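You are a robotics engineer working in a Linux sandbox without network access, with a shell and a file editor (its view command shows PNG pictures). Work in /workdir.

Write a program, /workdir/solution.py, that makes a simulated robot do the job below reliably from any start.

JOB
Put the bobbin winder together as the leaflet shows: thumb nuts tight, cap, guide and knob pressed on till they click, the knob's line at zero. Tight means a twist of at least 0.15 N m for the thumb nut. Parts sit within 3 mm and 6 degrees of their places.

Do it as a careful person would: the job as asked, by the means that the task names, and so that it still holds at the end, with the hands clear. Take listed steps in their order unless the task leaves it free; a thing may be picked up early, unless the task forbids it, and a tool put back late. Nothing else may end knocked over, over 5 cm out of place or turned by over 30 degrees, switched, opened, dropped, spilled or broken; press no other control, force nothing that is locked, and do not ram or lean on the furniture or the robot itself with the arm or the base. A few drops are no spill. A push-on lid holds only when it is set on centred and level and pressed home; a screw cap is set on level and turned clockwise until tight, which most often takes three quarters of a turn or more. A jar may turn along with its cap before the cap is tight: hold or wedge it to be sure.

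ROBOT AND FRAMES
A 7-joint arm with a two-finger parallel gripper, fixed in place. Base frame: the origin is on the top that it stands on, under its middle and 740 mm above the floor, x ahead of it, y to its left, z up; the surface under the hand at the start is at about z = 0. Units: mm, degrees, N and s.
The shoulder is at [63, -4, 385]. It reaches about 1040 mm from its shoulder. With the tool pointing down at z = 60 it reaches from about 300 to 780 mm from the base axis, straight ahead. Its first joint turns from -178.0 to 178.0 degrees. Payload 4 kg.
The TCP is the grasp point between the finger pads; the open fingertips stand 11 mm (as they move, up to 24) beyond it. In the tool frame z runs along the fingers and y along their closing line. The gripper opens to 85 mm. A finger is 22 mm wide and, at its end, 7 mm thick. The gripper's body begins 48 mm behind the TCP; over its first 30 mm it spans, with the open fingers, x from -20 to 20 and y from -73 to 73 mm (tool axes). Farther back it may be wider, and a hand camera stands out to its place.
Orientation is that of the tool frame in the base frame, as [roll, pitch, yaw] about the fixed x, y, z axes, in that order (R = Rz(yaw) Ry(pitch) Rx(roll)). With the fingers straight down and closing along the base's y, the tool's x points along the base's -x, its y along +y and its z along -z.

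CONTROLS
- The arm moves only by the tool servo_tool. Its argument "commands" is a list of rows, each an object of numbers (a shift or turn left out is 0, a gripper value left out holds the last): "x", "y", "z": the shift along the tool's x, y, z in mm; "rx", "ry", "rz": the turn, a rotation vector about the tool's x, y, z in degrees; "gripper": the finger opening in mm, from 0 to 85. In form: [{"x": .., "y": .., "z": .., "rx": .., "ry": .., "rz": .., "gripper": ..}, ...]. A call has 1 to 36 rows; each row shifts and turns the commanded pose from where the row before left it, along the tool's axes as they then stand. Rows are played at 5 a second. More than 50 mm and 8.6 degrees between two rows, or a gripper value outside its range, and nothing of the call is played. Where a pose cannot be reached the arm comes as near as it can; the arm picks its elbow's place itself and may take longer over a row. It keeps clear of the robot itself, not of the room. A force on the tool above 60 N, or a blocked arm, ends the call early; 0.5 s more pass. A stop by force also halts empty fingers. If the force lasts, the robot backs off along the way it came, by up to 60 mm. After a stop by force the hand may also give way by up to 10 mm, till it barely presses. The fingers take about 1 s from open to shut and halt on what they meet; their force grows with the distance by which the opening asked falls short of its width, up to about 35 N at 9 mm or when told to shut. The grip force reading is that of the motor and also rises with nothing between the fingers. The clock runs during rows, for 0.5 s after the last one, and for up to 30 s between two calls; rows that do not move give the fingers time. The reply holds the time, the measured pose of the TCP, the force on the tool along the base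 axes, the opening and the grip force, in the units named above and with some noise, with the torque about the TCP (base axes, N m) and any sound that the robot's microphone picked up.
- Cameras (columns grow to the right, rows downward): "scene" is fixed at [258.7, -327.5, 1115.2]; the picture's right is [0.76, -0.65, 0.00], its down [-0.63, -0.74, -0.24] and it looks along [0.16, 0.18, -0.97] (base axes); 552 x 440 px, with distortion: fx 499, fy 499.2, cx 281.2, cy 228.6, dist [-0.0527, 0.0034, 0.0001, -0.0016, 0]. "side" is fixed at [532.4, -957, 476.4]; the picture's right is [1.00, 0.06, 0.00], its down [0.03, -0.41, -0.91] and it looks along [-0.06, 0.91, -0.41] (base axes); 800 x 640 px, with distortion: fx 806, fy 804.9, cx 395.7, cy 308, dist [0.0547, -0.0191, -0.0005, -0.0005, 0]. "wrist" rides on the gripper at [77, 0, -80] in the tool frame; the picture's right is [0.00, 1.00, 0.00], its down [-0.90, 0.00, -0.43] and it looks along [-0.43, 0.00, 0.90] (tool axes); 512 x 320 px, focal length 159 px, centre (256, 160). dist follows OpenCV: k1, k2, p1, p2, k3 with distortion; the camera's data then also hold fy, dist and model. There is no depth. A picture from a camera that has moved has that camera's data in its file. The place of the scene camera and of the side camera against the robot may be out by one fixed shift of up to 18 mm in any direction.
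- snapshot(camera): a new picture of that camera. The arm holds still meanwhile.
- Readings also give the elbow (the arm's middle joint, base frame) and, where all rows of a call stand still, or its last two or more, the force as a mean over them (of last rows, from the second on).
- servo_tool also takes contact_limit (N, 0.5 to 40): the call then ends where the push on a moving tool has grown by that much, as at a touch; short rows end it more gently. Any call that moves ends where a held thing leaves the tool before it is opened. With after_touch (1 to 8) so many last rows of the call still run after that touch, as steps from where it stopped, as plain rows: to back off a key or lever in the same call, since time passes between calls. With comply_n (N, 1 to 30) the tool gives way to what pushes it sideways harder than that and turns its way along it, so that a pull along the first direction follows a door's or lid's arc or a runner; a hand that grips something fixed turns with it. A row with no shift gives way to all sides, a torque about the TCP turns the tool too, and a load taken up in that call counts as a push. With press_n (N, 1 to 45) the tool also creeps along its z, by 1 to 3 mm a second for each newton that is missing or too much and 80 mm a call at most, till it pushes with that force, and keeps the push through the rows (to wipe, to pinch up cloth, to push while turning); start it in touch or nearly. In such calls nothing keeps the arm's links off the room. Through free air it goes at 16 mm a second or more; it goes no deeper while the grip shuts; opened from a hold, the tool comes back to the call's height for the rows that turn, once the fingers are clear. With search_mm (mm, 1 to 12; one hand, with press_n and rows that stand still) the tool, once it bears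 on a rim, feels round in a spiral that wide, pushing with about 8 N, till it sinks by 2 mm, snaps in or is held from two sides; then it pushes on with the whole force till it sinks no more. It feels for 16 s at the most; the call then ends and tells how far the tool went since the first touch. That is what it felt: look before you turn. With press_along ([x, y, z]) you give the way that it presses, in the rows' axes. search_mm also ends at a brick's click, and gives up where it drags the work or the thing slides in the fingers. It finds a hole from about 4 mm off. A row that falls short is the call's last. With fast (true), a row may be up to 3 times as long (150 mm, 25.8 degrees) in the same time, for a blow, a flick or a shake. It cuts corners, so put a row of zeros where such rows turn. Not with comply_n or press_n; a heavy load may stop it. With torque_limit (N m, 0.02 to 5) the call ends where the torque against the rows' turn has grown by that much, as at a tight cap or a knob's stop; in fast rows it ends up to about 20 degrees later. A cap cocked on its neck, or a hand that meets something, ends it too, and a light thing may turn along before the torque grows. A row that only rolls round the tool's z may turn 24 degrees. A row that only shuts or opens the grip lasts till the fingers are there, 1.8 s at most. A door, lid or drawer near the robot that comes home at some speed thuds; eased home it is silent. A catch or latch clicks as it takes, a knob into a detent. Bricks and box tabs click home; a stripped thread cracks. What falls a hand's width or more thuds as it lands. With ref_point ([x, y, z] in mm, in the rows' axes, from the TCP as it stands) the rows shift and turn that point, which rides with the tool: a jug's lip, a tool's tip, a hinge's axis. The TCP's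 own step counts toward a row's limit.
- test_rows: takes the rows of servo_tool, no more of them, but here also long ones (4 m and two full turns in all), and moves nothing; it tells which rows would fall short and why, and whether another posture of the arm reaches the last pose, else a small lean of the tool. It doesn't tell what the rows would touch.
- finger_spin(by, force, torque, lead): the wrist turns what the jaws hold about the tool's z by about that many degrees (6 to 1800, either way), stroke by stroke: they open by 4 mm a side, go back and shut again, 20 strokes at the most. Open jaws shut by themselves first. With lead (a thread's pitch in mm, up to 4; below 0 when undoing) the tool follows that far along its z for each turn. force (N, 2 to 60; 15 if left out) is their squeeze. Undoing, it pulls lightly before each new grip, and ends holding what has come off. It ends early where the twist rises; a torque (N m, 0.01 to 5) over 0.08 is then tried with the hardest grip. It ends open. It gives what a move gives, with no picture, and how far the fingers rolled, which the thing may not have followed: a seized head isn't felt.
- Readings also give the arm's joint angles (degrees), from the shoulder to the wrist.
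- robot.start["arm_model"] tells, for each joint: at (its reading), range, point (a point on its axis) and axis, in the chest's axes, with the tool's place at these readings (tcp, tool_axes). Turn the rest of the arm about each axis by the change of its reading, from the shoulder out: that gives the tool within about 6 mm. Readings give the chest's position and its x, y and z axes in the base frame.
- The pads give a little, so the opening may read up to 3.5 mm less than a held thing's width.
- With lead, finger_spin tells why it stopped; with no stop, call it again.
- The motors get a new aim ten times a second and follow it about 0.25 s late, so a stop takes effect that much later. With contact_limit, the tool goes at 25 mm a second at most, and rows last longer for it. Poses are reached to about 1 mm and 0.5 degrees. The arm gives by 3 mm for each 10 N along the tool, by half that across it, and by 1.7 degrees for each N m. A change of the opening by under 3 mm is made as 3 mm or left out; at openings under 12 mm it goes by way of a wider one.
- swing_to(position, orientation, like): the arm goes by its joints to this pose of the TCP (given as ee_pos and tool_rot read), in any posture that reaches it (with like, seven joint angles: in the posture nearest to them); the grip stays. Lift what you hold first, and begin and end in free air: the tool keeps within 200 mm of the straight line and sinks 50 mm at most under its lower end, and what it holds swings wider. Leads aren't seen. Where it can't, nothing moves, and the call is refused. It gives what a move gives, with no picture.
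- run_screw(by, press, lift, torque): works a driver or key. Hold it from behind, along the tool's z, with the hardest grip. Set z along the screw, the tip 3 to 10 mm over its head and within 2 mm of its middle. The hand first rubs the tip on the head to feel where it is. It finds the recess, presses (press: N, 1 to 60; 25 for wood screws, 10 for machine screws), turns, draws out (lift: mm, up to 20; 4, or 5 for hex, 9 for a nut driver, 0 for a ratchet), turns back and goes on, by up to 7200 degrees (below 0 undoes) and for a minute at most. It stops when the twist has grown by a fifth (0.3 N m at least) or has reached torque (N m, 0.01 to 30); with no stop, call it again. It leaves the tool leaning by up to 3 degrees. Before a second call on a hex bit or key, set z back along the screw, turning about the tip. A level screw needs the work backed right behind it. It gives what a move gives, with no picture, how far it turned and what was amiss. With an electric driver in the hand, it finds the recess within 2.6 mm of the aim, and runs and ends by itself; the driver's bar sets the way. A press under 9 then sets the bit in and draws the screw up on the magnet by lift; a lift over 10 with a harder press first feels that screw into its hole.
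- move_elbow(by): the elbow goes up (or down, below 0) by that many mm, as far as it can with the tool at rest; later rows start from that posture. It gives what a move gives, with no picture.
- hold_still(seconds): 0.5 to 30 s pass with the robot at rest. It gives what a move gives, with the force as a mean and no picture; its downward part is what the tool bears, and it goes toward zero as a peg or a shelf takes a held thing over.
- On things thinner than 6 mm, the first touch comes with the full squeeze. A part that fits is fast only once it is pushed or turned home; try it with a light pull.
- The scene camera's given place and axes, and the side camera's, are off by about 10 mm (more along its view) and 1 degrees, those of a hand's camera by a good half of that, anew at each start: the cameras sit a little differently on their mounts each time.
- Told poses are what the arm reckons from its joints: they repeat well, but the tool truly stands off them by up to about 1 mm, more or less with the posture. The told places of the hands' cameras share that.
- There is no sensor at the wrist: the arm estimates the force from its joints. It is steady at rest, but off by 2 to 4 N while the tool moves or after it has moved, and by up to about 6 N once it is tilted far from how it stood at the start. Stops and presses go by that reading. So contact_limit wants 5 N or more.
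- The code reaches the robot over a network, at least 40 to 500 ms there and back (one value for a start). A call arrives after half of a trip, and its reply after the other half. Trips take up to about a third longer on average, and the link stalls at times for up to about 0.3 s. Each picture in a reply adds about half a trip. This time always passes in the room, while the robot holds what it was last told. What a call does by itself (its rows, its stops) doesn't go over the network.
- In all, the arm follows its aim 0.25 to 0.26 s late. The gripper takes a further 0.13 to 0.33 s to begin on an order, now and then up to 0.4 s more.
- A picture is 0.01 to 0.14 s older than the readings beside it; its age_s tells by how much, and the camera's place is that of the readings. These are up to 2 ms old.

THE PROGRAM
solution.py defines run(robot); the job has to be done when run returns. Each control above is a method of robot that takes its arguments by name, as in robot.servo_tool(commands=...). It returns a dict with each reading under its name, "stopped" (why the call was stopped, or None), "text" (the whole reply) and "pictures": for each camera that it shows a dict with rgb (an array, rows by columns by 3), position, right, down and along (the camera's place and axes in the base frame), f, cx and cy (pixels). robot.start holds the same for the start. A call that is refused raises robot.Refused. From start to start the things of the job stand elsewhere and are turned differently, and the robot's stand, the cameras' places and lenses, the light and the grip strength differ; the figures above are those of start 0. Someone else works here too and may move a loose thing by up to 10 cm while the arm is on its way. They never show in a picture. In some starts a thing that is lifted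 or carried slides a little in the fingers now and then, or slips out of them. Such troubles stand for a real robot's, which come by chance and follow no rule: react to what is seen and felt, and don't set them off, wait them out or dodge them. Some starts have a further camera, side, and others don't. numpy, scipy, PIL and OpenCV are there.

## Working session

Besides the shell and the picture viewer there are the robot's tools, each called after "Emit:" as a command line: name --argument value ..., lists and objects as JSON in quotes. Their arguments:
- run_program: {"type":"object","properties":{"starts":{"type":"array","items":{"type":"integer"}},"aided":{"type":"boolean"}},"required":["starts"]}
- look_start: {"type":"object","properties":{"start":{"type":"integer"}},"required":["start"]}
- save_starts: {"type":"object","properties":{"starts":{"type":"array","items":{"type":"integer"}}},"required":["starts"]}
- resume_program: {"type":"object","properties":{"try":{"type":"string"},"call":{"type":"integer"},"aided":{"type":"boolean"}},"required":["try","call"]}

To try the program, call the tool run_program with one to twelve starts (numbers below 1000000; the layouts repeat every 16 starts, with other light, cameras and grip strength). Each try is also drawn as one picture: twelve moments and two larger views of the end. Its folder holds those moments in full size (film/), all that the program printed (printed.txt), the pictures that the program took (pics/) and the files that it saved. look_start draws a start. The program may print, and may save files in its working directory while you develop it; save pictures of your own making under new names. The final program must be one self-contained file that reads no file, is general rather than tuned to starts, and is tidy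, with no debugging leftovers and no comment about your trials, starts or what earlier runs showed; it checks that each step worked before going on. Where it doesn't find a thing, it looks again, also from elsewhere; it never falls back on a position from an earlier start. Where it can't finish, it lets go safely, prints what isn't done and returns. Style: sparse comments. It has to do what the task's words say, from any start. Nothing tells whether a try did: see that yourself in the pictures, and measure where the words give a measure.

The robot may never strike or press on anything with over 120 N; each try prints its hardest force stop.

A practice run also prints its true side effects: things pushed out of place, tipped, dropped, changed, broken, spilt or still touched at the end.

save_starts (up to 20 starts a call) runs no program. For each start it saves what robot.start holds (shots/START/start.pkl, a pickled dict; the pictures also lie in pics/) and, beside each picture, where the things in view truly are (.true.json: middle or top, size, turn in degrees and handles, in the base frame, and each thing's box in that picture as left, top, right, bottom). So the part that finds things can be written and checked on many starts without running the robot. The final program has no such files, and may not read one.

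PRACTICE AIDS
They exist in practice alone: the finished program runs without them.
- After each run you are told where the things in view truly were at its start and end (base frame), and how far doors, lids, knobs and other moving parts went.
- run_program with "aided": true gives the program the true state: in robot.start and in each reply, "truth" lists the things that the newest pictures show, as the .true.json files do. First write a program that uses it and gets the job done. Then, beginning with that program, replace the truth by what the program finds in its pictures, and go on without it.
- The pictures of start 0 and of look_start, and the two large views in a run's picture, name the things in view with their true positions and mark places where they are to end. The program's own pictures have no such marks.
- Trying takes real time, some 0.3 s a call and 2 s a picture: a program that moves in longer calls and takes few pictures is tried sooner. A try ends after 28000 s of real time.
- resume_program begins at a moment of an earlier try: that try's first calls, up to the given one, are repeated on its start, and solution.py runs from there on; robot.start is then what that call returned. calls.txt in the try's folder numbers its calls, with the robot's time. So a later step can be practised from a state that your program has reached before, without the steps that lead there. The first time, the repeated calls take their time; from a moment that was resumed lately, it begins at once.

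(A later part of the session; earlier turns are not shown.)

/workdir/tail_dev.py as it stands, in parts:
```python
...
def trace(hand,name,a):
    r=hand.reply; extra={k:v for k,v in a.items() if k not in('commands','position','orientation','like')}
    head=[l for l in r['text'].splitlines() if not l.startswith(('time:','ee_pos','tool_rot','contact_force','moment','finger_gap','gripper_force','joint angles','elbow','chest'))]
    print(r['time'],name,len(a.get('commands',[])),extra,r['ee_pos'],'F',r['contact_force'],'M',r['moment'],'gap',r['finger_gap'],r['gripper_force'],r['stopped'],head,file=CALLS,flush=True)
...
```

Emit:
run_program --starts '[3]'

```text
start 3: the program ran to its end; ended at 1675 s after 1005 calls; force stops 0; side effects: none; picture: runs/011_start3/film.png
truly, at the start (base frame, mm): winder housing middle [450.0, -81.0, 58.0], turned -46.0 degrees; tension base middle [273.0, -126.0, 5.0], turned 160.0 degrees; felt washer middle [327.0, 220.0, 26.0], turned -47.0 degrees; tension disc middle [287.0, 264.0, 26.0], turned -47.0 degrees; tension disc middle [368.0, 176.0, 26.0], turned -47.0 degrees; felt washer middle [409.0, 132.0, 26.0], turned -47.0 degrees; tension spring middle [457.0, 283.0, 8.0], turned -120.0 degrees; stop lever middle [528.0, 88.0, 5.0], turned -27.0 degrees; drive collar middle [737.0, -209.0, 5.0], turned 125.0 degrees; empty bobbin middle [673.0, -345.0, 6.0], turned -50.0 degrees; felt pad middle [356.0, -233.0, 5.0], turned -74.0 degrees; cone holder middle [527.0, 7.0, 21.0], turned -136.0 degrees; quilting thread cone middle [225.0, 405.0, 50.0], turned 169.0 degrees; square mast middle [253.0, 301.0, 89.0], turned -47.0 degrees; eyelet bar middle [851.0, -150.0, 14.0], turned 180.0 degrees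; thumb nut middle [234.0, 29.0, 7.0], turned -82.0 degrees
truly, at the end (base frame, mm): winder housing middle [449.0, -80.0, 58.0], turned -46.0 degrees; tension base middle [429.0, -110.0, 59.0], turned 175.0 degrees; felt washer middle [315.0, 233.0, 25.0], turned -11.0 degrees; tension disc middle [429.0, -111.0, 71.0], turned -53.0 degrees; tension disc middle [429.0, -111.0, 68.0], turned -92.0 degrees; felt washer middle [429.0, -110.0, 66.0], turned -92.0 degrees; tension spring middle [429.0, -110.0, 81.0], turned -166.0 degrees; stop lever middle [529.0, -141.0, 69.0], turned -136.0 degrees; drive collar middle [487.0, -174.0, 59.0], turned 4.0 degrees; empty bobbin middle [487.0, -174.0, 70.0], turned -155.0 degrees; felt pad middle [408.0, 9.0, 59.0], turned -14.0 degrees; cone holder middle [409.0, 9.0, 84.0], turned 72.0 degrees; quilting thread cone middle [410.0, 8.0, 113.0], turned -132.0 degrees; square mast middle [244.0, 310.0, 89.0], turned -47.0 degrees; eyelet bar middle [851.0, -150.0, 14.0], turned 180.0 degrees; thumb nut middle [420.0, 360.0, 7.0], turned 11.0 degrees
Traceback (most recent call last):
  File "solution.py", line 1702, in run
    try: job.assemble()
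         ~~~~~~~~~~~~^^
  File "solution.py", line 1658, in assemble
    self.do(self.bench.steps[0])
    ~~~~~~~^^^^^^^^^^^^^^^^^^^^^
  File "solution.py", line 1638, in do
    part = self.bench.choose()[0]
           ~~~~~~~~~~~~~~~~~~~^^^
IndexError: list index out of range

left 2 cpu 29
```

```bash
cd /workdir; cut -c1-200 runs/011_start3/log.txt | grep -v '^time\|^ee_pos\|^tool_rot\|^contact_f\|^moment\|^finger_gap\|^gripper_f\|^joint\|^elbow\|^chest' | head -150
```

```text
base t 177.7 [ 274. -125.    4.] tilt -20.0 
   review {'base': 0.87, 'bar': 0.21} [ 273.7 -125.9    4.4]
   near 0.78 [-0.2   0.06  0.17] -0.23
   measure 0.77 [-0.04 -0.69 -0.1 ] [ 0.5  1.2 -0. ]
   measure 0.8 [ 0.1   0.12 -0.22] [-0.1 -0.2  0. ]
   housing 0.85 [0.16 0.07 0.03] [ 0.02 -0.01  0.03]
   off [ 0.09 -0.03 25.19]
   measure 0.81 [-0.11  0.19  0.12] [-0.   0.3  0. ]
   housing 0.84 [ 0.09 -0.09 -0.  ] [ 0.03 -0.04  0.04]
   off [0.4  0.24 5.03]
   entered None 97.0
   seated stopped in row 9: the force on the tool changed by as much as was asked; the commanded pose now lies on the row's line, as far along as the tool got 54.0 want 54.0 [ 2.7 -1.5  1.8] [ 0.26 -0
   check 0.81 [-0.34 -0.4  -1.12] 0.2
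washer t 232.9 [409. 132.  25.] tilt -10.0 
   review {'washer': 0.79} [409.5 132.2  25.4]
   near 0.75 [ 0.25  0.15 -0.18] 23.74
   measure 0.85 [-0.25  0.62  0.25] [-0.4  1.3  0. ]
   measure 0.83 [-0.61 -0.67  0.24] [ 0.1  2.9 -0. ]
   housing 0.83 [0.1  0.03 0.17] [0.08 0.03 0.02]
   off [-0.91  0.15 24.8 ]
   measure 0.86 [0.02 0.17 0.21] [-0.1  0.1  0. ]
   housing 0.83 [ 0.15 -0.15  0.04] [ 0.05 -0.01  0.03]
   off [-0.11 -0.01  4.78]
   entered None 98.4
   seated stopped in row 9: the force on the tool changed by as much as was asked; the commanded pose now lies on the row's line, as far along as the tool got 65.1 want 66.6 [ 2.4 -2.   2.2] [0.2  0.3
   check 0.7 [0.42 0.43 0.49] 0.3
disc t 286.1 [369. 176.  25.] tilt -10.0 
   review {'disc': 0.84} [369.2 176.5  25.4]
   near 0.71 [-0.95 -0.26 -1.16] 22.73
   measure 0.82 [-0.63 -0.15 -0.05] [-0.5  1.2  0. ]
   measure 0.73 [-0.23 -0.71  0.08] [ 0.6 -0.1 -0. ]
   housing 0.84 [0.22 0.07 0.19] [ 0.08  0.02 -0.01]
   off [-0.56  1.05 25.14]
   measure 0.72 [ 0.44 -0.22  0.11] [ 0.3 -0.6 -0. ]
   housing 0.83 [-0.   -0.   -0.02] [ 0.11 -0.02 -0.  ]
   off [-0.13 -0.5   4.99]
   entered None 98.4
   seated None 66.4 want 69.4 [ 1.6 -1.1  2.6] [ 0.09 -0.48]
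   check 0.74 [ 0.85 -0.17 -1.34] 0.2
disc t 341.4 [288. 264.  25.] tilt -20.0 
   review {'disc': 0.82} [288.1 264.5  25.3]
   near 0.79 [-0.58  0.36 -0.28] 23.55
   TROUBLE the part is not between the fingers
disc t 368.3 [287. 265.  25.] tilt -20.0 
   review {'disc': 0.89} [286.2 264.2  24.9]
   near 0.86 [-0.43  0.36 -0.55] 22.89
   measure 0.73 [-0.4  -0.43  0.01] [-0.7  2.5  0. ]
   measure 0.7 [-0.24  0.03  0.08] [-0.1  0.4  0. ]
   housing 0.85 [-0.03  0.03 -0.13] [0.01 0.   0.06]
   off [ 0.05 -0.15 25.68]
   measure 0.72 [-0.1   0.22  0.28] [-0.2 -1.4  0. ]
   housing 0.84 [ 0.11 -0.27  0.1 ] [ 0.01 -0.05  0.07]
   off [-0.32 -0.27  4.26]
   entered stopped in row 8: the force on the tool changed by as much as was asked; the commanded pose now lies on the row's line, as far along as the tool got 102.0
   searched time: 412.6
mean force: [2.66, -0.77, 5.25]
   seated None 70.1 want 72.9 [ 3.1 -1.5  1.2] [-0.62 -0.61]
   check 0.67 [ 0.44  0.09 -1.31] 0.1
washer t 421.5 [328. 220.  25.] tilt -10.0 
   review {'washer': 0.75} [328.2 220.4  25.4]
   near 0.72 [-0.18  0.25  0.15] 24.1
   TROUBLE the part is not between the fingers
washer t 447.2 [328. 221.  26.] tilt -10.0 
   review {'washer': 0.32} [325.3 224.6  25.6]
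   near 0.26 [ 0.19 -0.09 -0.36] 23.71
   TROUBLE the part is not between the fingers
washer t 469.4 [326. 225.  25.] tilt -10.0 
   review {'washer': 0.44} [323.6 227.1  25.2]
   near 0.33 [ 0.23  0.21 -0.02] 23.69
   TROUBLE the part is not between the fingers
washer t 493.1 [324. 227.  25.] tilt -10.0 
   review {'washer': 0.39} [321.2 228.9  25.2]
   near 0.29 [ 0.01  0.01 -0.11] 23.58
   TROUBLE the part is not between the fingers
washer t 514.0 [321. 229.  25.] tilt -10.0 
   review {'washer': 0.48} [319.3 231.5  25.1]
   near 0.35 [ 0.12 -0.02  0.23] 23.78
   TROUBLE the part is not between the fingers
spring t 537.6 [458. 283.   8.] tilt 10.0 
   review {'spring': 0.86, 'collar': 0.35, 'bobbin': 0.12, 'knob': 0.31} [458.4 282.8   8.1]
   near 0.79 [-0.12 -0.19  0.34] 0.53
   measure 0.72 [-0.1  -1.53 -0.11] [0.4 1.7 0. ]
   measure 0.72 [-0.4   0.43 -0.23] [-0.  -1.8 -0. ]
   housing 0.86 [ 0.15 -0.11  0.19] [ 0.   -0.03 -0.02]
   off [-0.43  0.76 24.79]
   measure 0.72 [ 0.49  0.2  -0.04] [-0.1 -0.  -0. ]
   housing 0.85 [-0.16 -0.24  0.12] [ 0.01 -0.02 -0.04]
   off [-0.12 -0.22  5.63]
   entered None 97.9
   seated None 73.1 want 76.0 [ 2.2 -1.3  3.8] [0.41 0.  ]
   check 0.64 [ 0.29  0.57 -0.46] 0.2
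nut t 596.0 [ 672. -193.    9.] tilt 0.0 
   review {'nut': 0.75, 'holder': 0.26} [ 671.2 -192.4    8.6]
   near 0.79 [-0.09 -0.18 -0.09] -0.05
   measure 0.87 [-0.6  -0.22  0.39] [-0.2 -0.2  0. ]
   measure 0.89 [-0.12 -0.39  0.01] [ 0.  -0.8  0. ]
   housing 0.83 [ 0.12 -0.3  -0.01] [-0.03 -0.05 -0.  ]
   off [-0.04 -0.17 24.81]
   measure 0.87 [ 0.3   0.01 -0.01] [ 0.  -0.1 -0. ]
   housing 0.81 [ 0.1  -0.21 -0.1 ] [ 0.02 -0.08 -0.01]
   off [0.09 0.36 5.66]
   entered stopped in row 9: the force on the tool changed by as much as was asked; the commanded pose now lies on the row's line, as far along as the tool got 98.0
   seated stopped in row 4: the force on the tool changed by as much as was asked; the commanded pose now lies on the row's line, as far along as the tool got 98.0 want 92.0 [ 3.1 -1.8  0.6] [-0.11 -0
   spun time: 701.4
mean force: [2.12, 0.05, 3.43]
fingers rolled: 720.0
strokes: 5 96.2
   spun time: 763.2
mean force: [2.01, -0.91, 1.16]
fingers rolled: 720.0
strokes: 6 93.7
   spun time: 825.0
mean force: [1.79, 0.97, 1.6]
fingers rolled: 720.0
strokes: 6 93.3
   spun time: 887.3
mean force: [1.84, -0.89, -0.41]
fingers rolled: 720.0
strokes: 6 92.4
   check 0.79 [ 0.66 -0.43 -1.81] 0.2
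collar t 894.7 [ 738. -208.    4.] tilt 10.0 
   review {'spring': 0.1, 'collar': 0.85, 'bobbin': 0.27, 'knob': 0.63} [ 738.4 -208.5    4.7]
   near 0.81 [0.26 0.12 0.59] 0.42
   measure 0.77 [-0.94 -0.03  0.95] [ 0.3 -0.8  0. ]
   measure 0.8 [-1.53 -0.56  0.27] [-0.3 -1.4 -0. ]
   housing 0.88 [-0.02  0.05  0.14] [0.05 0.06 0.  ]
   off [ 0.67  1.85 24.26]
   measure 0.84 [-0.32 -0.06  0.07] [-0.3 -0.8 -0. ]
   housing 0.82 [0.22 0.   0.17] [-0.01 -0.03 -0.01]
   off [-0.82 -0.09  4.78]
   entered stopped in row 8: the force on the tool changed by as much as was asked; the commanded pose now lies on the row's line, as far along as the tool got 81.2
   searched time: 960.6
mean force: [3.7, -0.82, 9.25]
   seated None 52.1 want 54.0 [ 1.6 -3.4  7.4] [0.24 0.08]
   check 0.83 [-0.09 -1.16  0.32] 0.5
bobbin t 969.4 [ 674. -345.    6.] tilt 10.0 
   review {'collar': 0.07, 'bobbin': 0.74, 'guide': 0.19, 'knob': 0.05} [ 674.9 -345.     5.8]
   near 0.73 [-0.29 -0.23  0.13] 0.47
   measure 0.83 [-0.19 -1.45  0.76] [ 0.1 -1.5  0. ]
   measure 0.78 [-1.05  0.25 -0.54] [ 0. -1.  0.]
   housing 0.85 [-0.3   0.08  0.36] [ 0.06  0.06 -0.24]
   off [-0.25  2.24 25.02]
   measure 0.8 [ 0.32 -0.23 -0.32] [0.  1.3 0. ]
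   housing 0.81 [-0.15 -0.2  -0.05] [-0.03 -0.01 -0.26]
   off [ 0.24 -1.15  5.53]
   entered None 77.5
   seated stopped in row 9: the force on the tool changed by as much as was asked; the commanded pose now lies on the row's line, as far along as the tool got 63.8 want 64.0 [ 0.7 -2.2  2.5] [0.42 0.1
   check 0.65 [ 0.38 -0.31  0.17] 0.3
cap t 1029.9 [ 525. -428.    6.] tilt 0.0 
   review {'cap': 0.9} [ 525.3 -428.     5.9]
```

View /workdir/runs/011_start3/film.png

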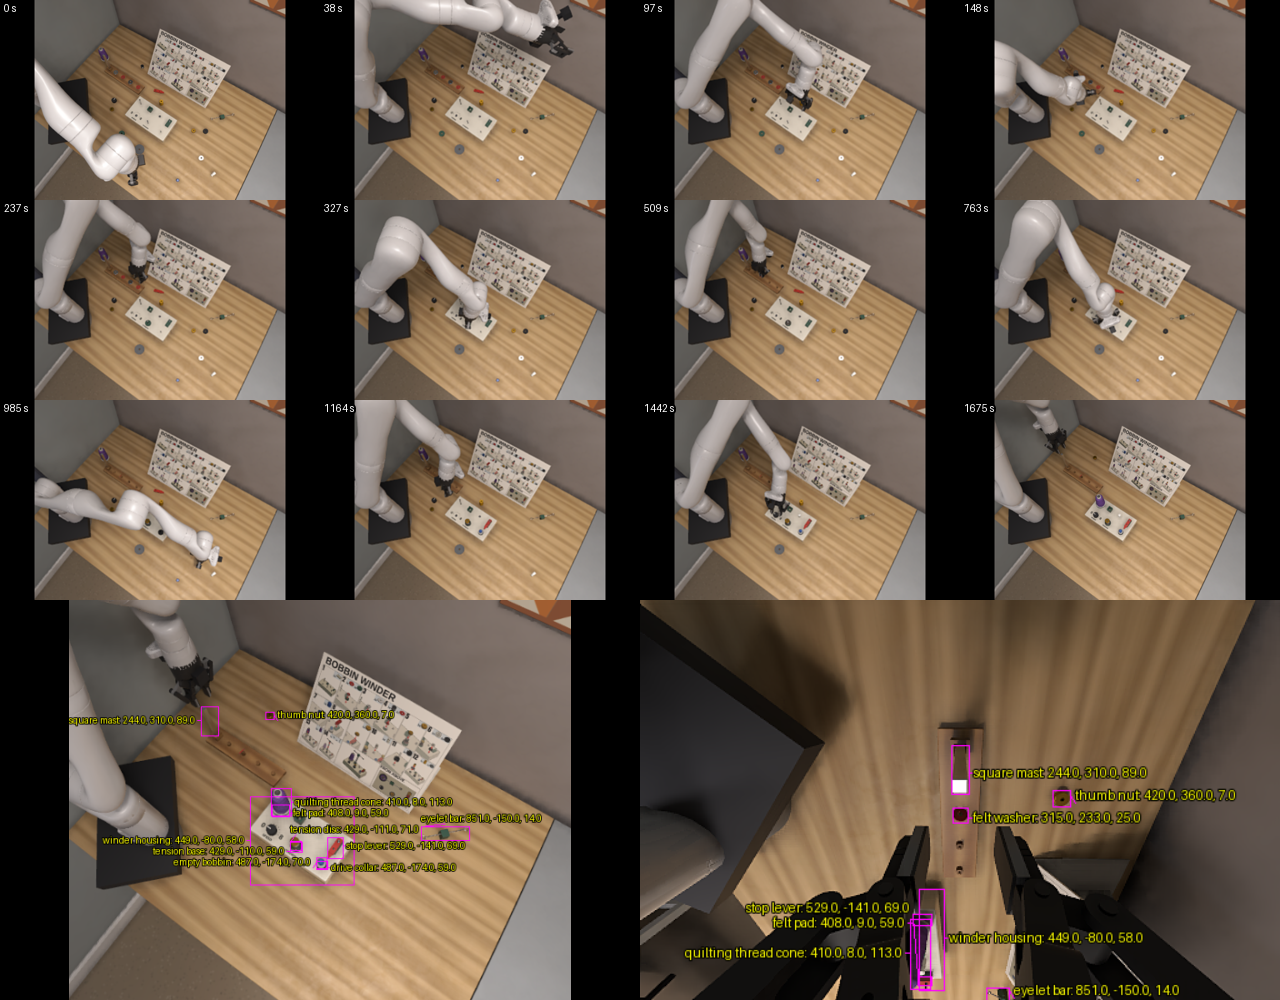

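```bash
cd /workdir; cut -c1-200 runs/011_start3/log.txt | grep -v '^time\|^ee_pos\|^tool_rot\|^contact_f\|^moment\|^finger_gap\|^gripper_f\|^joint\|^elbow\|^chest' | sed 's/stopped in row \([0-9]*\): the force on.*tool got/STOP\1/' | sed -n '150,290p' | cut -c1-130; awk '$1>421 && $1<450' runs/011_start3/trace.txt | cut -c1-260
```

```text
   review {'cap': 0.9} [ 525.3 -428.     5.9]
   near 0.91 [-0.13  0.23  0.56] 0.15
   measure 0.85 [0.16 0.74 0.45] [-0.1 -1.  -0. ]
   measure 0.8 [ 0.64 -0.51  0.65] [0.1 1.  0. ]
   housing 0.8 [-0.29 -0.08 -0.1 ] [-0.01 -0.   -0.25]
   off [ 0.07  1.37 24.69]
   measure 0.86 [-0.09 -0.12 -0.  ] [0.  1.9 0. ]
   housing 0.79 [-0.25 -0.29  0.2 ] [-0.   -0.01 -0.22]
   off [-0.14  0.47  4.63]
   entered None 78.7
   seated STOP7 75.8 want 75.0 [ 1.7 -0.6  4.8] [-0.15  0
   pressed time: 1091.8
mean force: [-2.91, 1.26, 27.13]
   check 0.77 [-0.21  0.2  -0.23] 0.3
lever t 1100.2 [523.  91.   5.] tilt 0.0 
   review {'lever': 0.85} [522.8  91.1   4.9]
   near 0.77 [ 0.22  0.08 -0.13] -0.08
   measure 0.76 [-0.07 -0.65  0.24] [ 0.2 -0.7  0.8]
   measure 0.75 [-1.29 -0.15 -0.32] [0.2 0.1 0.2]
   housing 0.85 [-0.13 -0.26  0.35] [-0.02  0.01 -0.25]
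   off [-0.27  1.96 24.95]
   measure 0.73 [0.01 0.03 0.22] [ 0.1 -0.2 -0. ]
   housing 0.83 [-0.48 -0.56  0.68] [-0.02  0.   -0.25]
   off [ 0.8  -0.08  4.58]
   entered None 79.4
   seated STOP9 63.9 want 63.2 [ 2.8 -3.4  1.9] [-0.06  0
   check 0.76 [-0.6   0.03  0.78] 0.0
nut t 1155.5 [235.  30.   9.] tilt -30.0 stage
   review {'nut': 0.89, 'holder': 0.27} [235.   29.2   8.5]
   near 0.88 [-0.29 -0.02 -0.11] -0.16
   measure 0.9 [-0.29  0.09  0.12] [-0.2 -0.5  0. ]
nut t 1197.9 [420. 360.   9.] tilt 0.0 
   review {'nut': 0.79} [421.3 359.8   8.6]
   near 0.8 [-0.35  0.37  0.53] 0.55
   measure 0.0 [0. 0. 0.] [ 0. -0.  0.]
   measure 0.0 [0. 0. 0.] [-0.  0. -0.]
   housing 0.83 [-0.5   0.21 -0.01] [ 0.04  0.01 -0.18]
   off [ 0.05  0.22 24.85]
   measure 0.0 [ 0.  0. -0.] [0. 0. 0.]
   housing 0.77 [-0.62 -0.16  0.09] [-0.04  0.04 -0.13]
   off [-0.21  0.11  5.04]
   entered STOP10 82.9
   searched time: 1260.1
mean force: [2.45, 2.79, 11.82]
   seated STOP4 82.7 want 73.2 [3.  0.  1.3] [ 1.29 -5.2 
   spun time: 1266.3
mean force: [3.02, 0.01, 1.36]
fingers rolled: 0.0
strokes: 0
stopped: the jaws are shut, and hold nothing 82.7
   spun time: 1269.8
mean force: [3.03, 0.03, 1.33]
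fingers rolled: 0.0
strokes: 0
stopped: the jaws are shut, and hold nothing 82.7
   spun time: 1273.3
mean force: [3.05, 0.02, 1.34]
fingers rolled: 0.0
strokes: 0
stopped: the jaws are shut, and hold nothing 82.7
   spun time: 1276.9
mean force: [3.03, 0.06, 1.34]
fingers rolled: 0.0
strokes: 0
stopped: the jaws are shut, and hold nothing 82.7
   check 0.37 [ 0.66  0.25 -0.36] 0.0
guide t 1284.8 [ 718. -435.    7.] tilt -35.0 
   review {'bobbin': 0.32, 'guide': 0.75} [ 719.7 -435.2    7.1]
   near 0.8 [-1.24 -0.47  0.62] 7.68
   measure 0.9 [-0.23 -0.42  0.26] [-0.2 -2.  -0. ]
   measure 0.73 [-0.3  -0.3  -0.17] [ 0.   2.2 -0. ]
   housing 0.88 [-0.78 -0.5  -0.17] [-0.03 -0.05 -0.17]
   off [ 0.88  0.54 24.87]
   measure 0.73 [-0.37  0.37 -0.18] [-0.3 -0.7 -0. ]
   housing 0.86 [-0.74 -0.15  0.06] [ 0.03 -0.05 -0.28]
   off [-0.11  0.64  4.77]
   entered None 58.9
   seated STOP7 55.5 want 55.1 [ 4.7 -1.7  5.6] [-0.13 -0
   pressed time: 1342.5
mean force: [0.78, 0.01, 27.47]
   check 0.78 [ 0.25  0.08 -0.58] 0.1
knob t 1351.5 [254.  84.   8.] tilt 30.0 
   TROUBLE no free way there
knob t 1359.6 [254.  84.   8.] tilt 30.0 
   review {'spring': 0.12, 'collar': 0.68, 'bobbin': 0.12, 'knob': 0.81} [254.1  83.3   8.1]
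   near 0.76 [-0.44 -0.26  0.16] 0.3
   measure 0.85 [ 0.31  0.5  -0.39] [-0.1  0.3  0.5]
   measure 0.86 [ 0.21 -1.2  -0.45] [-0.  -0.3  0.2]
   housing 0.89 [-0.96  0.3  -0.03] [-0.   -0.02  0.23]
   off [ 1.85  1.49 25.62]
   measure 0.85 [ 0.42  0.11 -0.05] [ 0.1 -0.1 -0.1]
   housing 0.89 [-1.37  0.22 -0.1 ] [-0.   -0.04  0.24]
   off [ 0.42 -0.4   5.07]
   entered None 58.4
   seated STOP4 58.3 want 55.1 [ 3.5 -1.   3.8] [-0.06  0
   pressed time: 1437.9
mean force: [2.47, -0.77, 27.53]
   check 0.78 [-0.4  -0.25 -0.3 ] 0.6
pad t 1445.9 [ 357. -232.    4.] tilt -10.0 
   review {'pad': 0.74} [ 357.  -232.3    3.8]
   near 0.69 [-0.36  0.01 -0.26] -0.68
   measure 0.28 [ 0.65 -0.46  0.4 ] [-0.2  2.1  0. ]
   measure 0.37 [0.52 0.26 0.08] [0.3 0.1 0. ]
   housing 0.84 [-1.25  1.02  0.1 ] [-0.01  0.    0.14]
   off [ 2.1   0.87 24.97]
   measure 0.39 [-0.08  0.34  0.25] [ 0.2  0.2 -0. ]
   housing 0.8 [-0.7   1.08  0.84] [-0.09 -0.12  0.45]
   off [ 0.31 -0.56  4.11]
   entered STOP6 114.6
   searched time: 1512.8
mean force: [3.43, -0.37, 10.5]
   seated STOP4 114.9 want 54.0 [ 3.6 -0.5  2.4] [-1.27 -
   check 0.82 [-0.65 -0.48 -1.11] 0.4
holder t 1523.3 [528.   7.  20.] tilt 10.0 
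   review {'holder': 0.72} [527.2   6.9  20.2]
   near 0.68 [ 0.58  0.36 -0.54] -1.13
   measure 0.67 [ 0.19 -0.91 -0.13] [-0.2 -1.8  0. ]
   measure 0.7 [-0.16  1.22  0.54] [-0.3  0.9 -0. ]
   housing 0.92 [-0.97  0.7   0.1 ] [0.01 0.   0.14]
   off [ 1.81  2.38 24.11]
   measure 0.81 [-0.01  0.41  0.24] [ 0.3 -0.   0. ]
   housing 0.96 [-0.35 -0.07  0.42] [0.01 0.01 0.09]
   off [-1.48 -0.83  4.99]
   entered None 109.3
   seated None 60.6 want 63.0 [ 2.  -1.7  3.7] [-0.95 -0.22]
   check 0.78 [-1.35  0.6   2.27] 1.6
cone t 1591.5 [226. 405.  45.] tilt 0.0 
   review {'cone': 0.81} [225.6 404.8  44.7]
   near 0.7 [-0.17 -0.05 -0.19] -0.12
   measure 0.68 [-0.01 -0.58  0.28] [ 0.   0.1 -0. ]
   measure 0.64 [ 0.69  0.44 -0.  ] [ 0.5 -0.2  0. ]
   housing 0.87 [-1.39  1.17 -0.31] [ 0.   -0.02  0.14]
   off [ 2.19  0.64 25.26]
   measure 0.63 [ 0.05 -0.06 -0.35] [-0.1 -0.1  0. ]
   housing 0.85 [-1.18  0.99 -0.07] [-0.01 -0.03  0.21]
   off [-0.    0.22  5.2 ]
   entered None 110.3
   seated None 61.7 want 63.0 [ 2.9 -0.7  5.5] [0.92 0.94]
   check 0.69 [0.72 0.9  0.26] 0.5
mast t 1665.1 [254. 301.  88.] tilt 0.0 
   review {'mast': 0.2} [251.5 302.3  88.6]
421.5 hold_still 0 {'seconds': 0.5} [459.0, -121.3, 164.2] F [4.1, -2.1, -1.6] M [0.15, 0.71, -0.1] gap 40.7 0.1 None ['mean force: [4.11, -2.12, -1.55]']
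422.4 servo_tool 1 {} [459.0, -121.3, 164.2] F [4.2, -2.1, -1.6] M [0.16, 0.73, -0.1] gap 40.7 0.1 None ['mean force: [4.12, -2.11, -1.54]', "joints allow a turn about the tool's z of: [230.0, -230.0]"]
425.8 swing_to 0 {} [340.1, 231.6, 121.9] F [4.0, -1.7, 1.7] M [0.32, 0.52, -0.18] gap 40.7 0.0 None []
426.9 hold_still 0 {'seconds': 0.5} [340.3, 231.3, 121.8] F [4.0, -1.7, 1.7] M [0.32, 0.52, -0.17] gap 40.7 0.0 None ['mean force: [4.07, -1.67, 1.75]']
428.4 servo_tool 3 {} [334.3, 225.9, 72.1] F [3.0, -2.8, 2.3] M [0.51, 0.42, -0.25] gap 40.7 0.1 None ["joints allow a turn about the tool's z of: [240.0, -230.0]"]
430.3 servo_tool 6 {'contact_limit': 8} [331.9, 223.7, 52.4] F [1.6, -0.7, 1.6] M [0.12, 0.34, 0.08] gap 40.7 0.1 None ["joints allow a turn about the tool's z of: [240.0, -240.0]"]
431.4 hold_still 0 {'seconds': 0.5} [331.9, 223.7, 52.6] F [1.6, -0.6, 1.6] M [0.11, 0.34, 0.08] gap 40.7 0.1 None ['mean force: [1.7, -0.64, 1.65]']
433.1 servo_tool 4 {'contact_limit': 8} [330.6, 223.3, 48.0] F [1.0, -0.5, 1.4] M [0.13, 0.23, 0.03] gap 40.7 0.0 None ["joints allow a turn about the tool's z of: [240.0, -240.0]"]
434.3 hold_still 0 {'seconds': 0.5} [330.6, 223.0, 47.7] F [1.1, -0.6, 1.6] M [0.14, 0.25, 0.04] gap 40.7 0.1 None ['mean force: [1.04, -0.62, 1.54]']
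435.1 servo_tool 1 {} [330.5, 223.0, 47.7] F [3.3, 0.2, 0.6] M [0.03, 0.6, -0.09] gap 40.7 0.1 None ["joints allow a turn about the tool's z of: [240.0, -240.0]"]
436.3 hold_still 0 {'seconds': 0.5} [330.6, 223.1, 47.7] F [3.4, 0.1, 0.5] M [0.04, 0.6, -0.09] gap 40.7 0.1 None ['mean force: [3.3, 0.14, 0.54]']
437.1 servo_tool 1 {} [330.7, 223.4, 48.7] F [4.5, -0.7, 0.1] M [0.18, 0.69, -0.16] gap 40.7 0.0 None ["joints allow a turn about the tool's z of: [240.0, -240.0]"]
438.3 hold_still 0 {'seconds': 0.5} [330.6, 223.4, 48.5] F [4.4, -0.7, 0.1] M [0.17, 0.68, -0.16] gap 40.7 0.1 None ['mean force: [4.51, -0.7, 0.13]']
439.1 servo_tool 1 {} [330.8, 223.3, 48.6] F [3.2, -0.1, 2.2] M [0.07, 0.41, -0.1] gap 40.7 0.0 None ["joints allow a turn about the tool's z of: [240.0, -240.0]"]
440.6 servo_tool 1 {} [333.6, 225.1, 53.7] F [4.7, -0.5, 13.5] M [0.1, 0.53, -0.23] gap 14.5 33.8 None ['mean force: [4.6, -1.04, 5.1]', "joints allow a turn about the tool's z of: [240.0, -240.0]"]
441.7 hold_still 0 {'seconds': 0.5} [334.0, 224.5, 53.8] F [4.8, -2.0, 14.4] M [0.28, 0.4, -0.2] gap 6.9 33.8 None ['mean force: [4.96, -2.19, 14.5]']
444.8 servo_tool 1 {} [332.4, 227.0, 58.4] F [2.3, -0.4, 1.3] M [0.04, 0.37, -0.11] gap 40.0 0.0 None ['mean force: [1.61, 0.22, 1.59]', "joints allow a turn about the tool's z of: [240.0, -240.0]"]
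446.1 servo_tool 3 {} [338.7, 228.3, 111.3] F [1.2, -0.5, -0.1] M [0.08, 0.17, -0.25] gap 40.0 0.1 None ["joints allow a turn about the tool's z of: [240.0, -240.0]"]
447.2 hold_still 0 {'seconds': 0.5} [338.7, 228.3, 111.5] F [1.4, -0.4, -0.5] M [0.06, 0.21, -0.26] gap 40.0 0.1 None ['mean force: [1.31, -0.4, -0.49]']
448.1 servo_tool 1 {} [338.7, 228.3, 111.5] F [1.3, -0.4, -0.4] M [0.05, 0.21, -0.26] gap 40.0 0.0 None ['mean force: [1.33, -0.39, -0.49]', "joints allow a turn about the tool's z of: [240.0, -240.0]"]
449.1 swing_to 0 {} [340.5, 232.2, 121.8] F [1.8, -2.1, -0.6] M [0.27, 0.28, -0.29] gap 40.0 0.0 None []
```

```bash
cd /workdir; sed -i "s/'elbow','chest'))\]/'elbow','chest','joints allow','mean force'))]/" tail_dev.py; f(){ awk -v a=$1 -v b=$2 '$1>a && $1<b' runs/011_start3/trace.txt | sed "s/\"joints allow[^\"]*\"//; s/'mean force[^']*'//; s/stopped in row \([0-9]*\): the force on[^[]*\[.*/STOP\1/; s/M \[[^]]*\]//; s/servo_tool/sv/; s/'contact_limit'/cl/" | cut -c1-330; echo; }; f 1212 1232;  f 355 365; f 381 390; f 245 258; grep -h "click\|thud\|sound" runs/011_start3/trace.txt | cut -c1-400;  grep -h "search_mm\|finger_spin" runs/011_start3/trace.txt | sed "s/\"joints allow[^\"]*\"//; s/'mean force[^']*'//; s/'press_along[^]]*\]//" | cut -c1-330 | head -8
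```

```text
1212.6 hold_still 0 {'seconds': 0.5} [420.5, 360.2, 27.7] F [2.7, -1.7, 3.2]  gap 39.6 0.2 None []
1213.4 sv 1 {} [420.6, 360.2, 27.7] F [2.6, -1.7, 3.2]  gap 39.6 0.1 None []
1214.6 hold_still 0 {'seconds': 0.5} [420.5, 360.2, 27.7] F [2.6, -1.7, 3.3]  gap 39.6 0.0 None []
1215.4 sv 1 {} [421.5, 360.2, 28.6] F [2.6, -1.4, 3.7]  gap 39.6 0.1 None []
1216.6 hold_still 0 {'seconds': 0.5} [421.3, 359.9, 28.5] F [2.6, -1.5, 3.8]  gap 39.6 0.0 None []
1217.4 sv 1 {} [421.2, 359.6, 27.5] F [2.5, 1.2, 2.2]  gap 39.6 0.2 None []
1218.9 sv 1 {} [421.2, 359.8, 27.8] F [2.4, 1.2, 2.4]  gap 24.8 33.6 None [, ]
1220.0 hold_still 0 {'seconds': 0.5} [421.2, 359.8, 27.8] F [2.6, 1.2, 2.5]  gap 24.8 33.6 None []
1221.1 sv 2 {cl: 15} [421.1, 359.8, 32.6] F [2.0, 0.7, 0.2]  gap 24.8 33.5 None []
1222.4 sv 4 {} [421.0, 359.2, 106.0] F [2.8, -1.0, 0.1]  gap 0.0 27.5 stopped in row 4: the held thing left the tool; the commanded pose is now the measured one [, 'stopped in row 4: the held thing left the tool; the commanded pose is now the measured one']
1223.6 hold_still 0 {'seconds': 0.5} [421.2, 359.2, 105.7] F [2.8, -0.8, 0.4]  gap 0.0 27.7 None []
1225.6 swing_to 0 {} [389.8, 328.0, 256.0] F [1.5, 0.3, 1.2]  gap 0.0 27.8 None []
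1229.2 swing_to 0 {} [544.9, -128.6, 137.3] F [3.0, 0.2, 1.6]  gap 0.0 27.4 None []
1230.3 hold_still 0 {'seconds': 0.5} [545.1, -128.1, 137.8] F [3.0, 0.2, 1.6]  gap 0.0 27.2 None []

355.8 hold_still 0 {'seconds': 0.5} [290.2, 264.6, 47.4] F [3.2, -2.2, 0.6]  gap 45.3 0.1 None []
356.6 sv 1 {} [288.6, 263.6, 48.0] F [2.3, -3.1, 2.3]  gap 45.3 0.1 None []
357.8 hold_still 0 {'seconds': 0.5} [288.9, 263.7, 47.6] F [1.8, -2.7, 1.1]  gap 45.3 0.1 None []
358.6 sv 1 {} [290.0, 264.8, 47.7] F [2.0, -1.4, 0.3]  gap 45.3 0.0 None []
359.8 hold_still 0 {'seconds': 0.5} [290.0, 264.8, 47.7] F [1.9, -1.6, 0.2]  gap 45.3 0.1 None []
360.6 sv 1 {} [289.8, 263.5, 49.0] F [2.6, 0.0, -1.1]  gap 45.3 0.0 None []
362.5 sv 1 {} [292.2, 262.8, 52.7] F [6.3, -1.6, 8.8]  gap 0.0 24.0 None [, ]
363.6 hold_still 0 {'seconds': 0.5} [292.1, 262.9, 52.7] F [6.3, -1.6, 8.6]  gap 0.0 23.9 None []

381.5 sv 1 {} [288.0, 264.8, 47.2] F [3.2, 0.2, 2.0]  gap 44.9 0.1 None []
382.6 hold_still 0 {'seconds': 0.5} [288.0, 264.7, 47.1] F [3.2, 0.2, 2.0]  gap 44.9 0.0 None []
383.5 sv 1 {} [287.8, 263.5, 47.2] F [2.3, 0.0, 0.6]  gap 44.9 0.0 None []
384.9 sv 1 {} [288.0, 263.5, 47.1] F [2.6, -1.3, 1.3]  gap 29.9 34.0 None [, ]
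386.1 hold_still 0 {'seconds': 0.5} [288.0, 263.5, 47.1] F [2.4, -1.3, 1.2]  gap 29.9 34.0 None []
387.3 sv 3 {cl: 15} [288.1, 263.9, 56.8] F [1.9, -1.7, 1.0]  gap 29.9 33.4 None []
388.8 sv 4 {} [313.2, 254.8, 127.9] F [2.6, -0.4, -0.1]  gap 29.9 33.7 None []
389.9 hold_still 0 {'seconds': 0.5} [312.8, 255.0, 127.4] F [2.6, -0.4, 0.1]  gap 29.9 33.8 None []

245.2 hold_still 0 {'seconds': 0.5} [412.9, 133.5, 46.8] F [1.0, -1.2, 0.8]  gap 40.5 0.0 None []
246.1 sv 1 {} [413.3, 134.5, 48.0] F [2.6, -0.2, 1.1]  gap 40.5 0.1 None []
247.2 hold_still 0 {'seconds': 0.5} [413.4, 134.6, 47.9] F [2.6, -0.2, 1.2]  gap 40.5 0.0 None []
248.0 sv 1 {} [413.5, 134.4, 47.8] F [1.1, -1.0, 0.7]  gap 40.5 0.1 None []
249.2 hold_still 0 {'seconds': 0.5} [413.3, 134.3, 47.7] F [1.1, -1.0, 0.7]  gap 40.5 0.0 None []
250.0 sv 1 {} [413.0, 133.3, 47.5] F [1.8, -1.1, -0.3]  gap 40.5 0.2 None []
251.5 sv 1 {} [413.0, 133.3, 47.6] F [1.8, -0.9, -0.2]  gap 23.9 33.8 None [, ]
252.6 hold_still 0 {'seconds': 0.5} [413.0, 133.3, 47.6] F [1.7, -1.0, -0.2]  gap 23.9 33.9 None []
253.9 sv 3 {cl: 15} [412.9, 133.6, 57.8] F [3.2, 0.2, 1.7]  gap 23.9 33.2 None []
255.1 sv 3 {} [424.3, 140.1, 132.7] F [3.6, -1.0, 0.9]  gap 23.9 33.7 None []
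256.3 hold_still 0 {'seconds': 0.5} [424.1, 139.8, 132.0] F [3.8, -1.3, 0.4]  gap 23.9 33.3 None []
257.9 swing_to 0 {} [424.2, 139.7, 202.7] F [3.3, -0.6, -0.4]  gap 23.9 34.0 None []

412.6 servo_tool 3 {'press_n': 8, 'search_mm': 4, } [432.7, -112.7, 92.5] F [2.1, -0.5, 2.9] M [-0.08, 0.33, 0.09] gap 29.7 33.7 stopped in row 3: it sank and bears again, or is held from two sides; the commanded pose is now the measured one [, , 'the tool went since the first touch: [-0.8, 0.0, -33.2]', 'stopped in row 3: it sa
701.4 finger_spin 0 {'by': 720, 'force': 15, 'torque': 0.25, 'lead': 1.0} [429.5, -111.7, 123.9] F [2.1, 0.1, 3.4] M [-0.06, 0.39, -0.07] gap 37.3 0.1 None [, 'fingers rolled: 720.0', 'strokes: 5']
763.2 finger_spin 0 {'by': 720, 'force': 15, 'torque': 0.25, 'lead': 1.0} [429.7, -111.7, 121.4] F [2.1, -0.8, 1.1] M [0.22, 0.34, -0.02] gap 37.3 0.0 None [, 'fingers rolled: 720.0', 'strokes: 6']
825.0 finger_spin 0 {'by': 720, 'force': 15, 'torque': 0.25, 'lead': 1.0} [429.9, -111.4, 121.0] F [1.8, 1.1, 1.5] M [-0.22, 0.25, 0.09] gap 37.3 0.1 None [, 'fingers rolled: 720.0', 'strokes: 6']
887.3 finger_spin 0 {'by': 720, 'force': 15, 'torque': 0.25, 'lead': 1.0} [430.2, -111.3, 120.1] F [2.4, -1.0, -0.9] M [0.13, 0.48, -0.03] gap 37.3 0.1 None [, 'fingers rolled: 720.0', 'strokes: 6']
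960.6 servo_tool 3 {'press_n': 8, 'search_mm': 4, } [489.2, -173.4, 80.8] F [1.8, -3.8, 5.6] M [0.29, 0.36, -0.08] gap 27.1 33.9 None [, , 'the tool went since the first touch: [0.1, -0.2, -0.5]']
1260.1 servo_tool 3 {'press_n': 8, 'search_mm': 4, } [544.3, -131.1, 109.9] F [2.8, 3.9, 12.0] M [-0.02, 0.31, 0.16] gap 0.0 27.0 None [, , 'the tool went since the first touch: [-0.1, -2.0, 0.0]']
1266.3 finger_spin 0 {'by': 720, 'force': 15, 'torque': 0.25, 'lead': 1.0} [542.0, -133.0, 109.7] F [3.2, 0.0, 1.3] M [0.03, 0.35, -0.01] gap 0.0 27.5 the jaws are shut, and hold nothing [, 'fingers rolled: 0.0', 'strokes: 0', 'stopped: the jaws are shut, and hold nothing']
```

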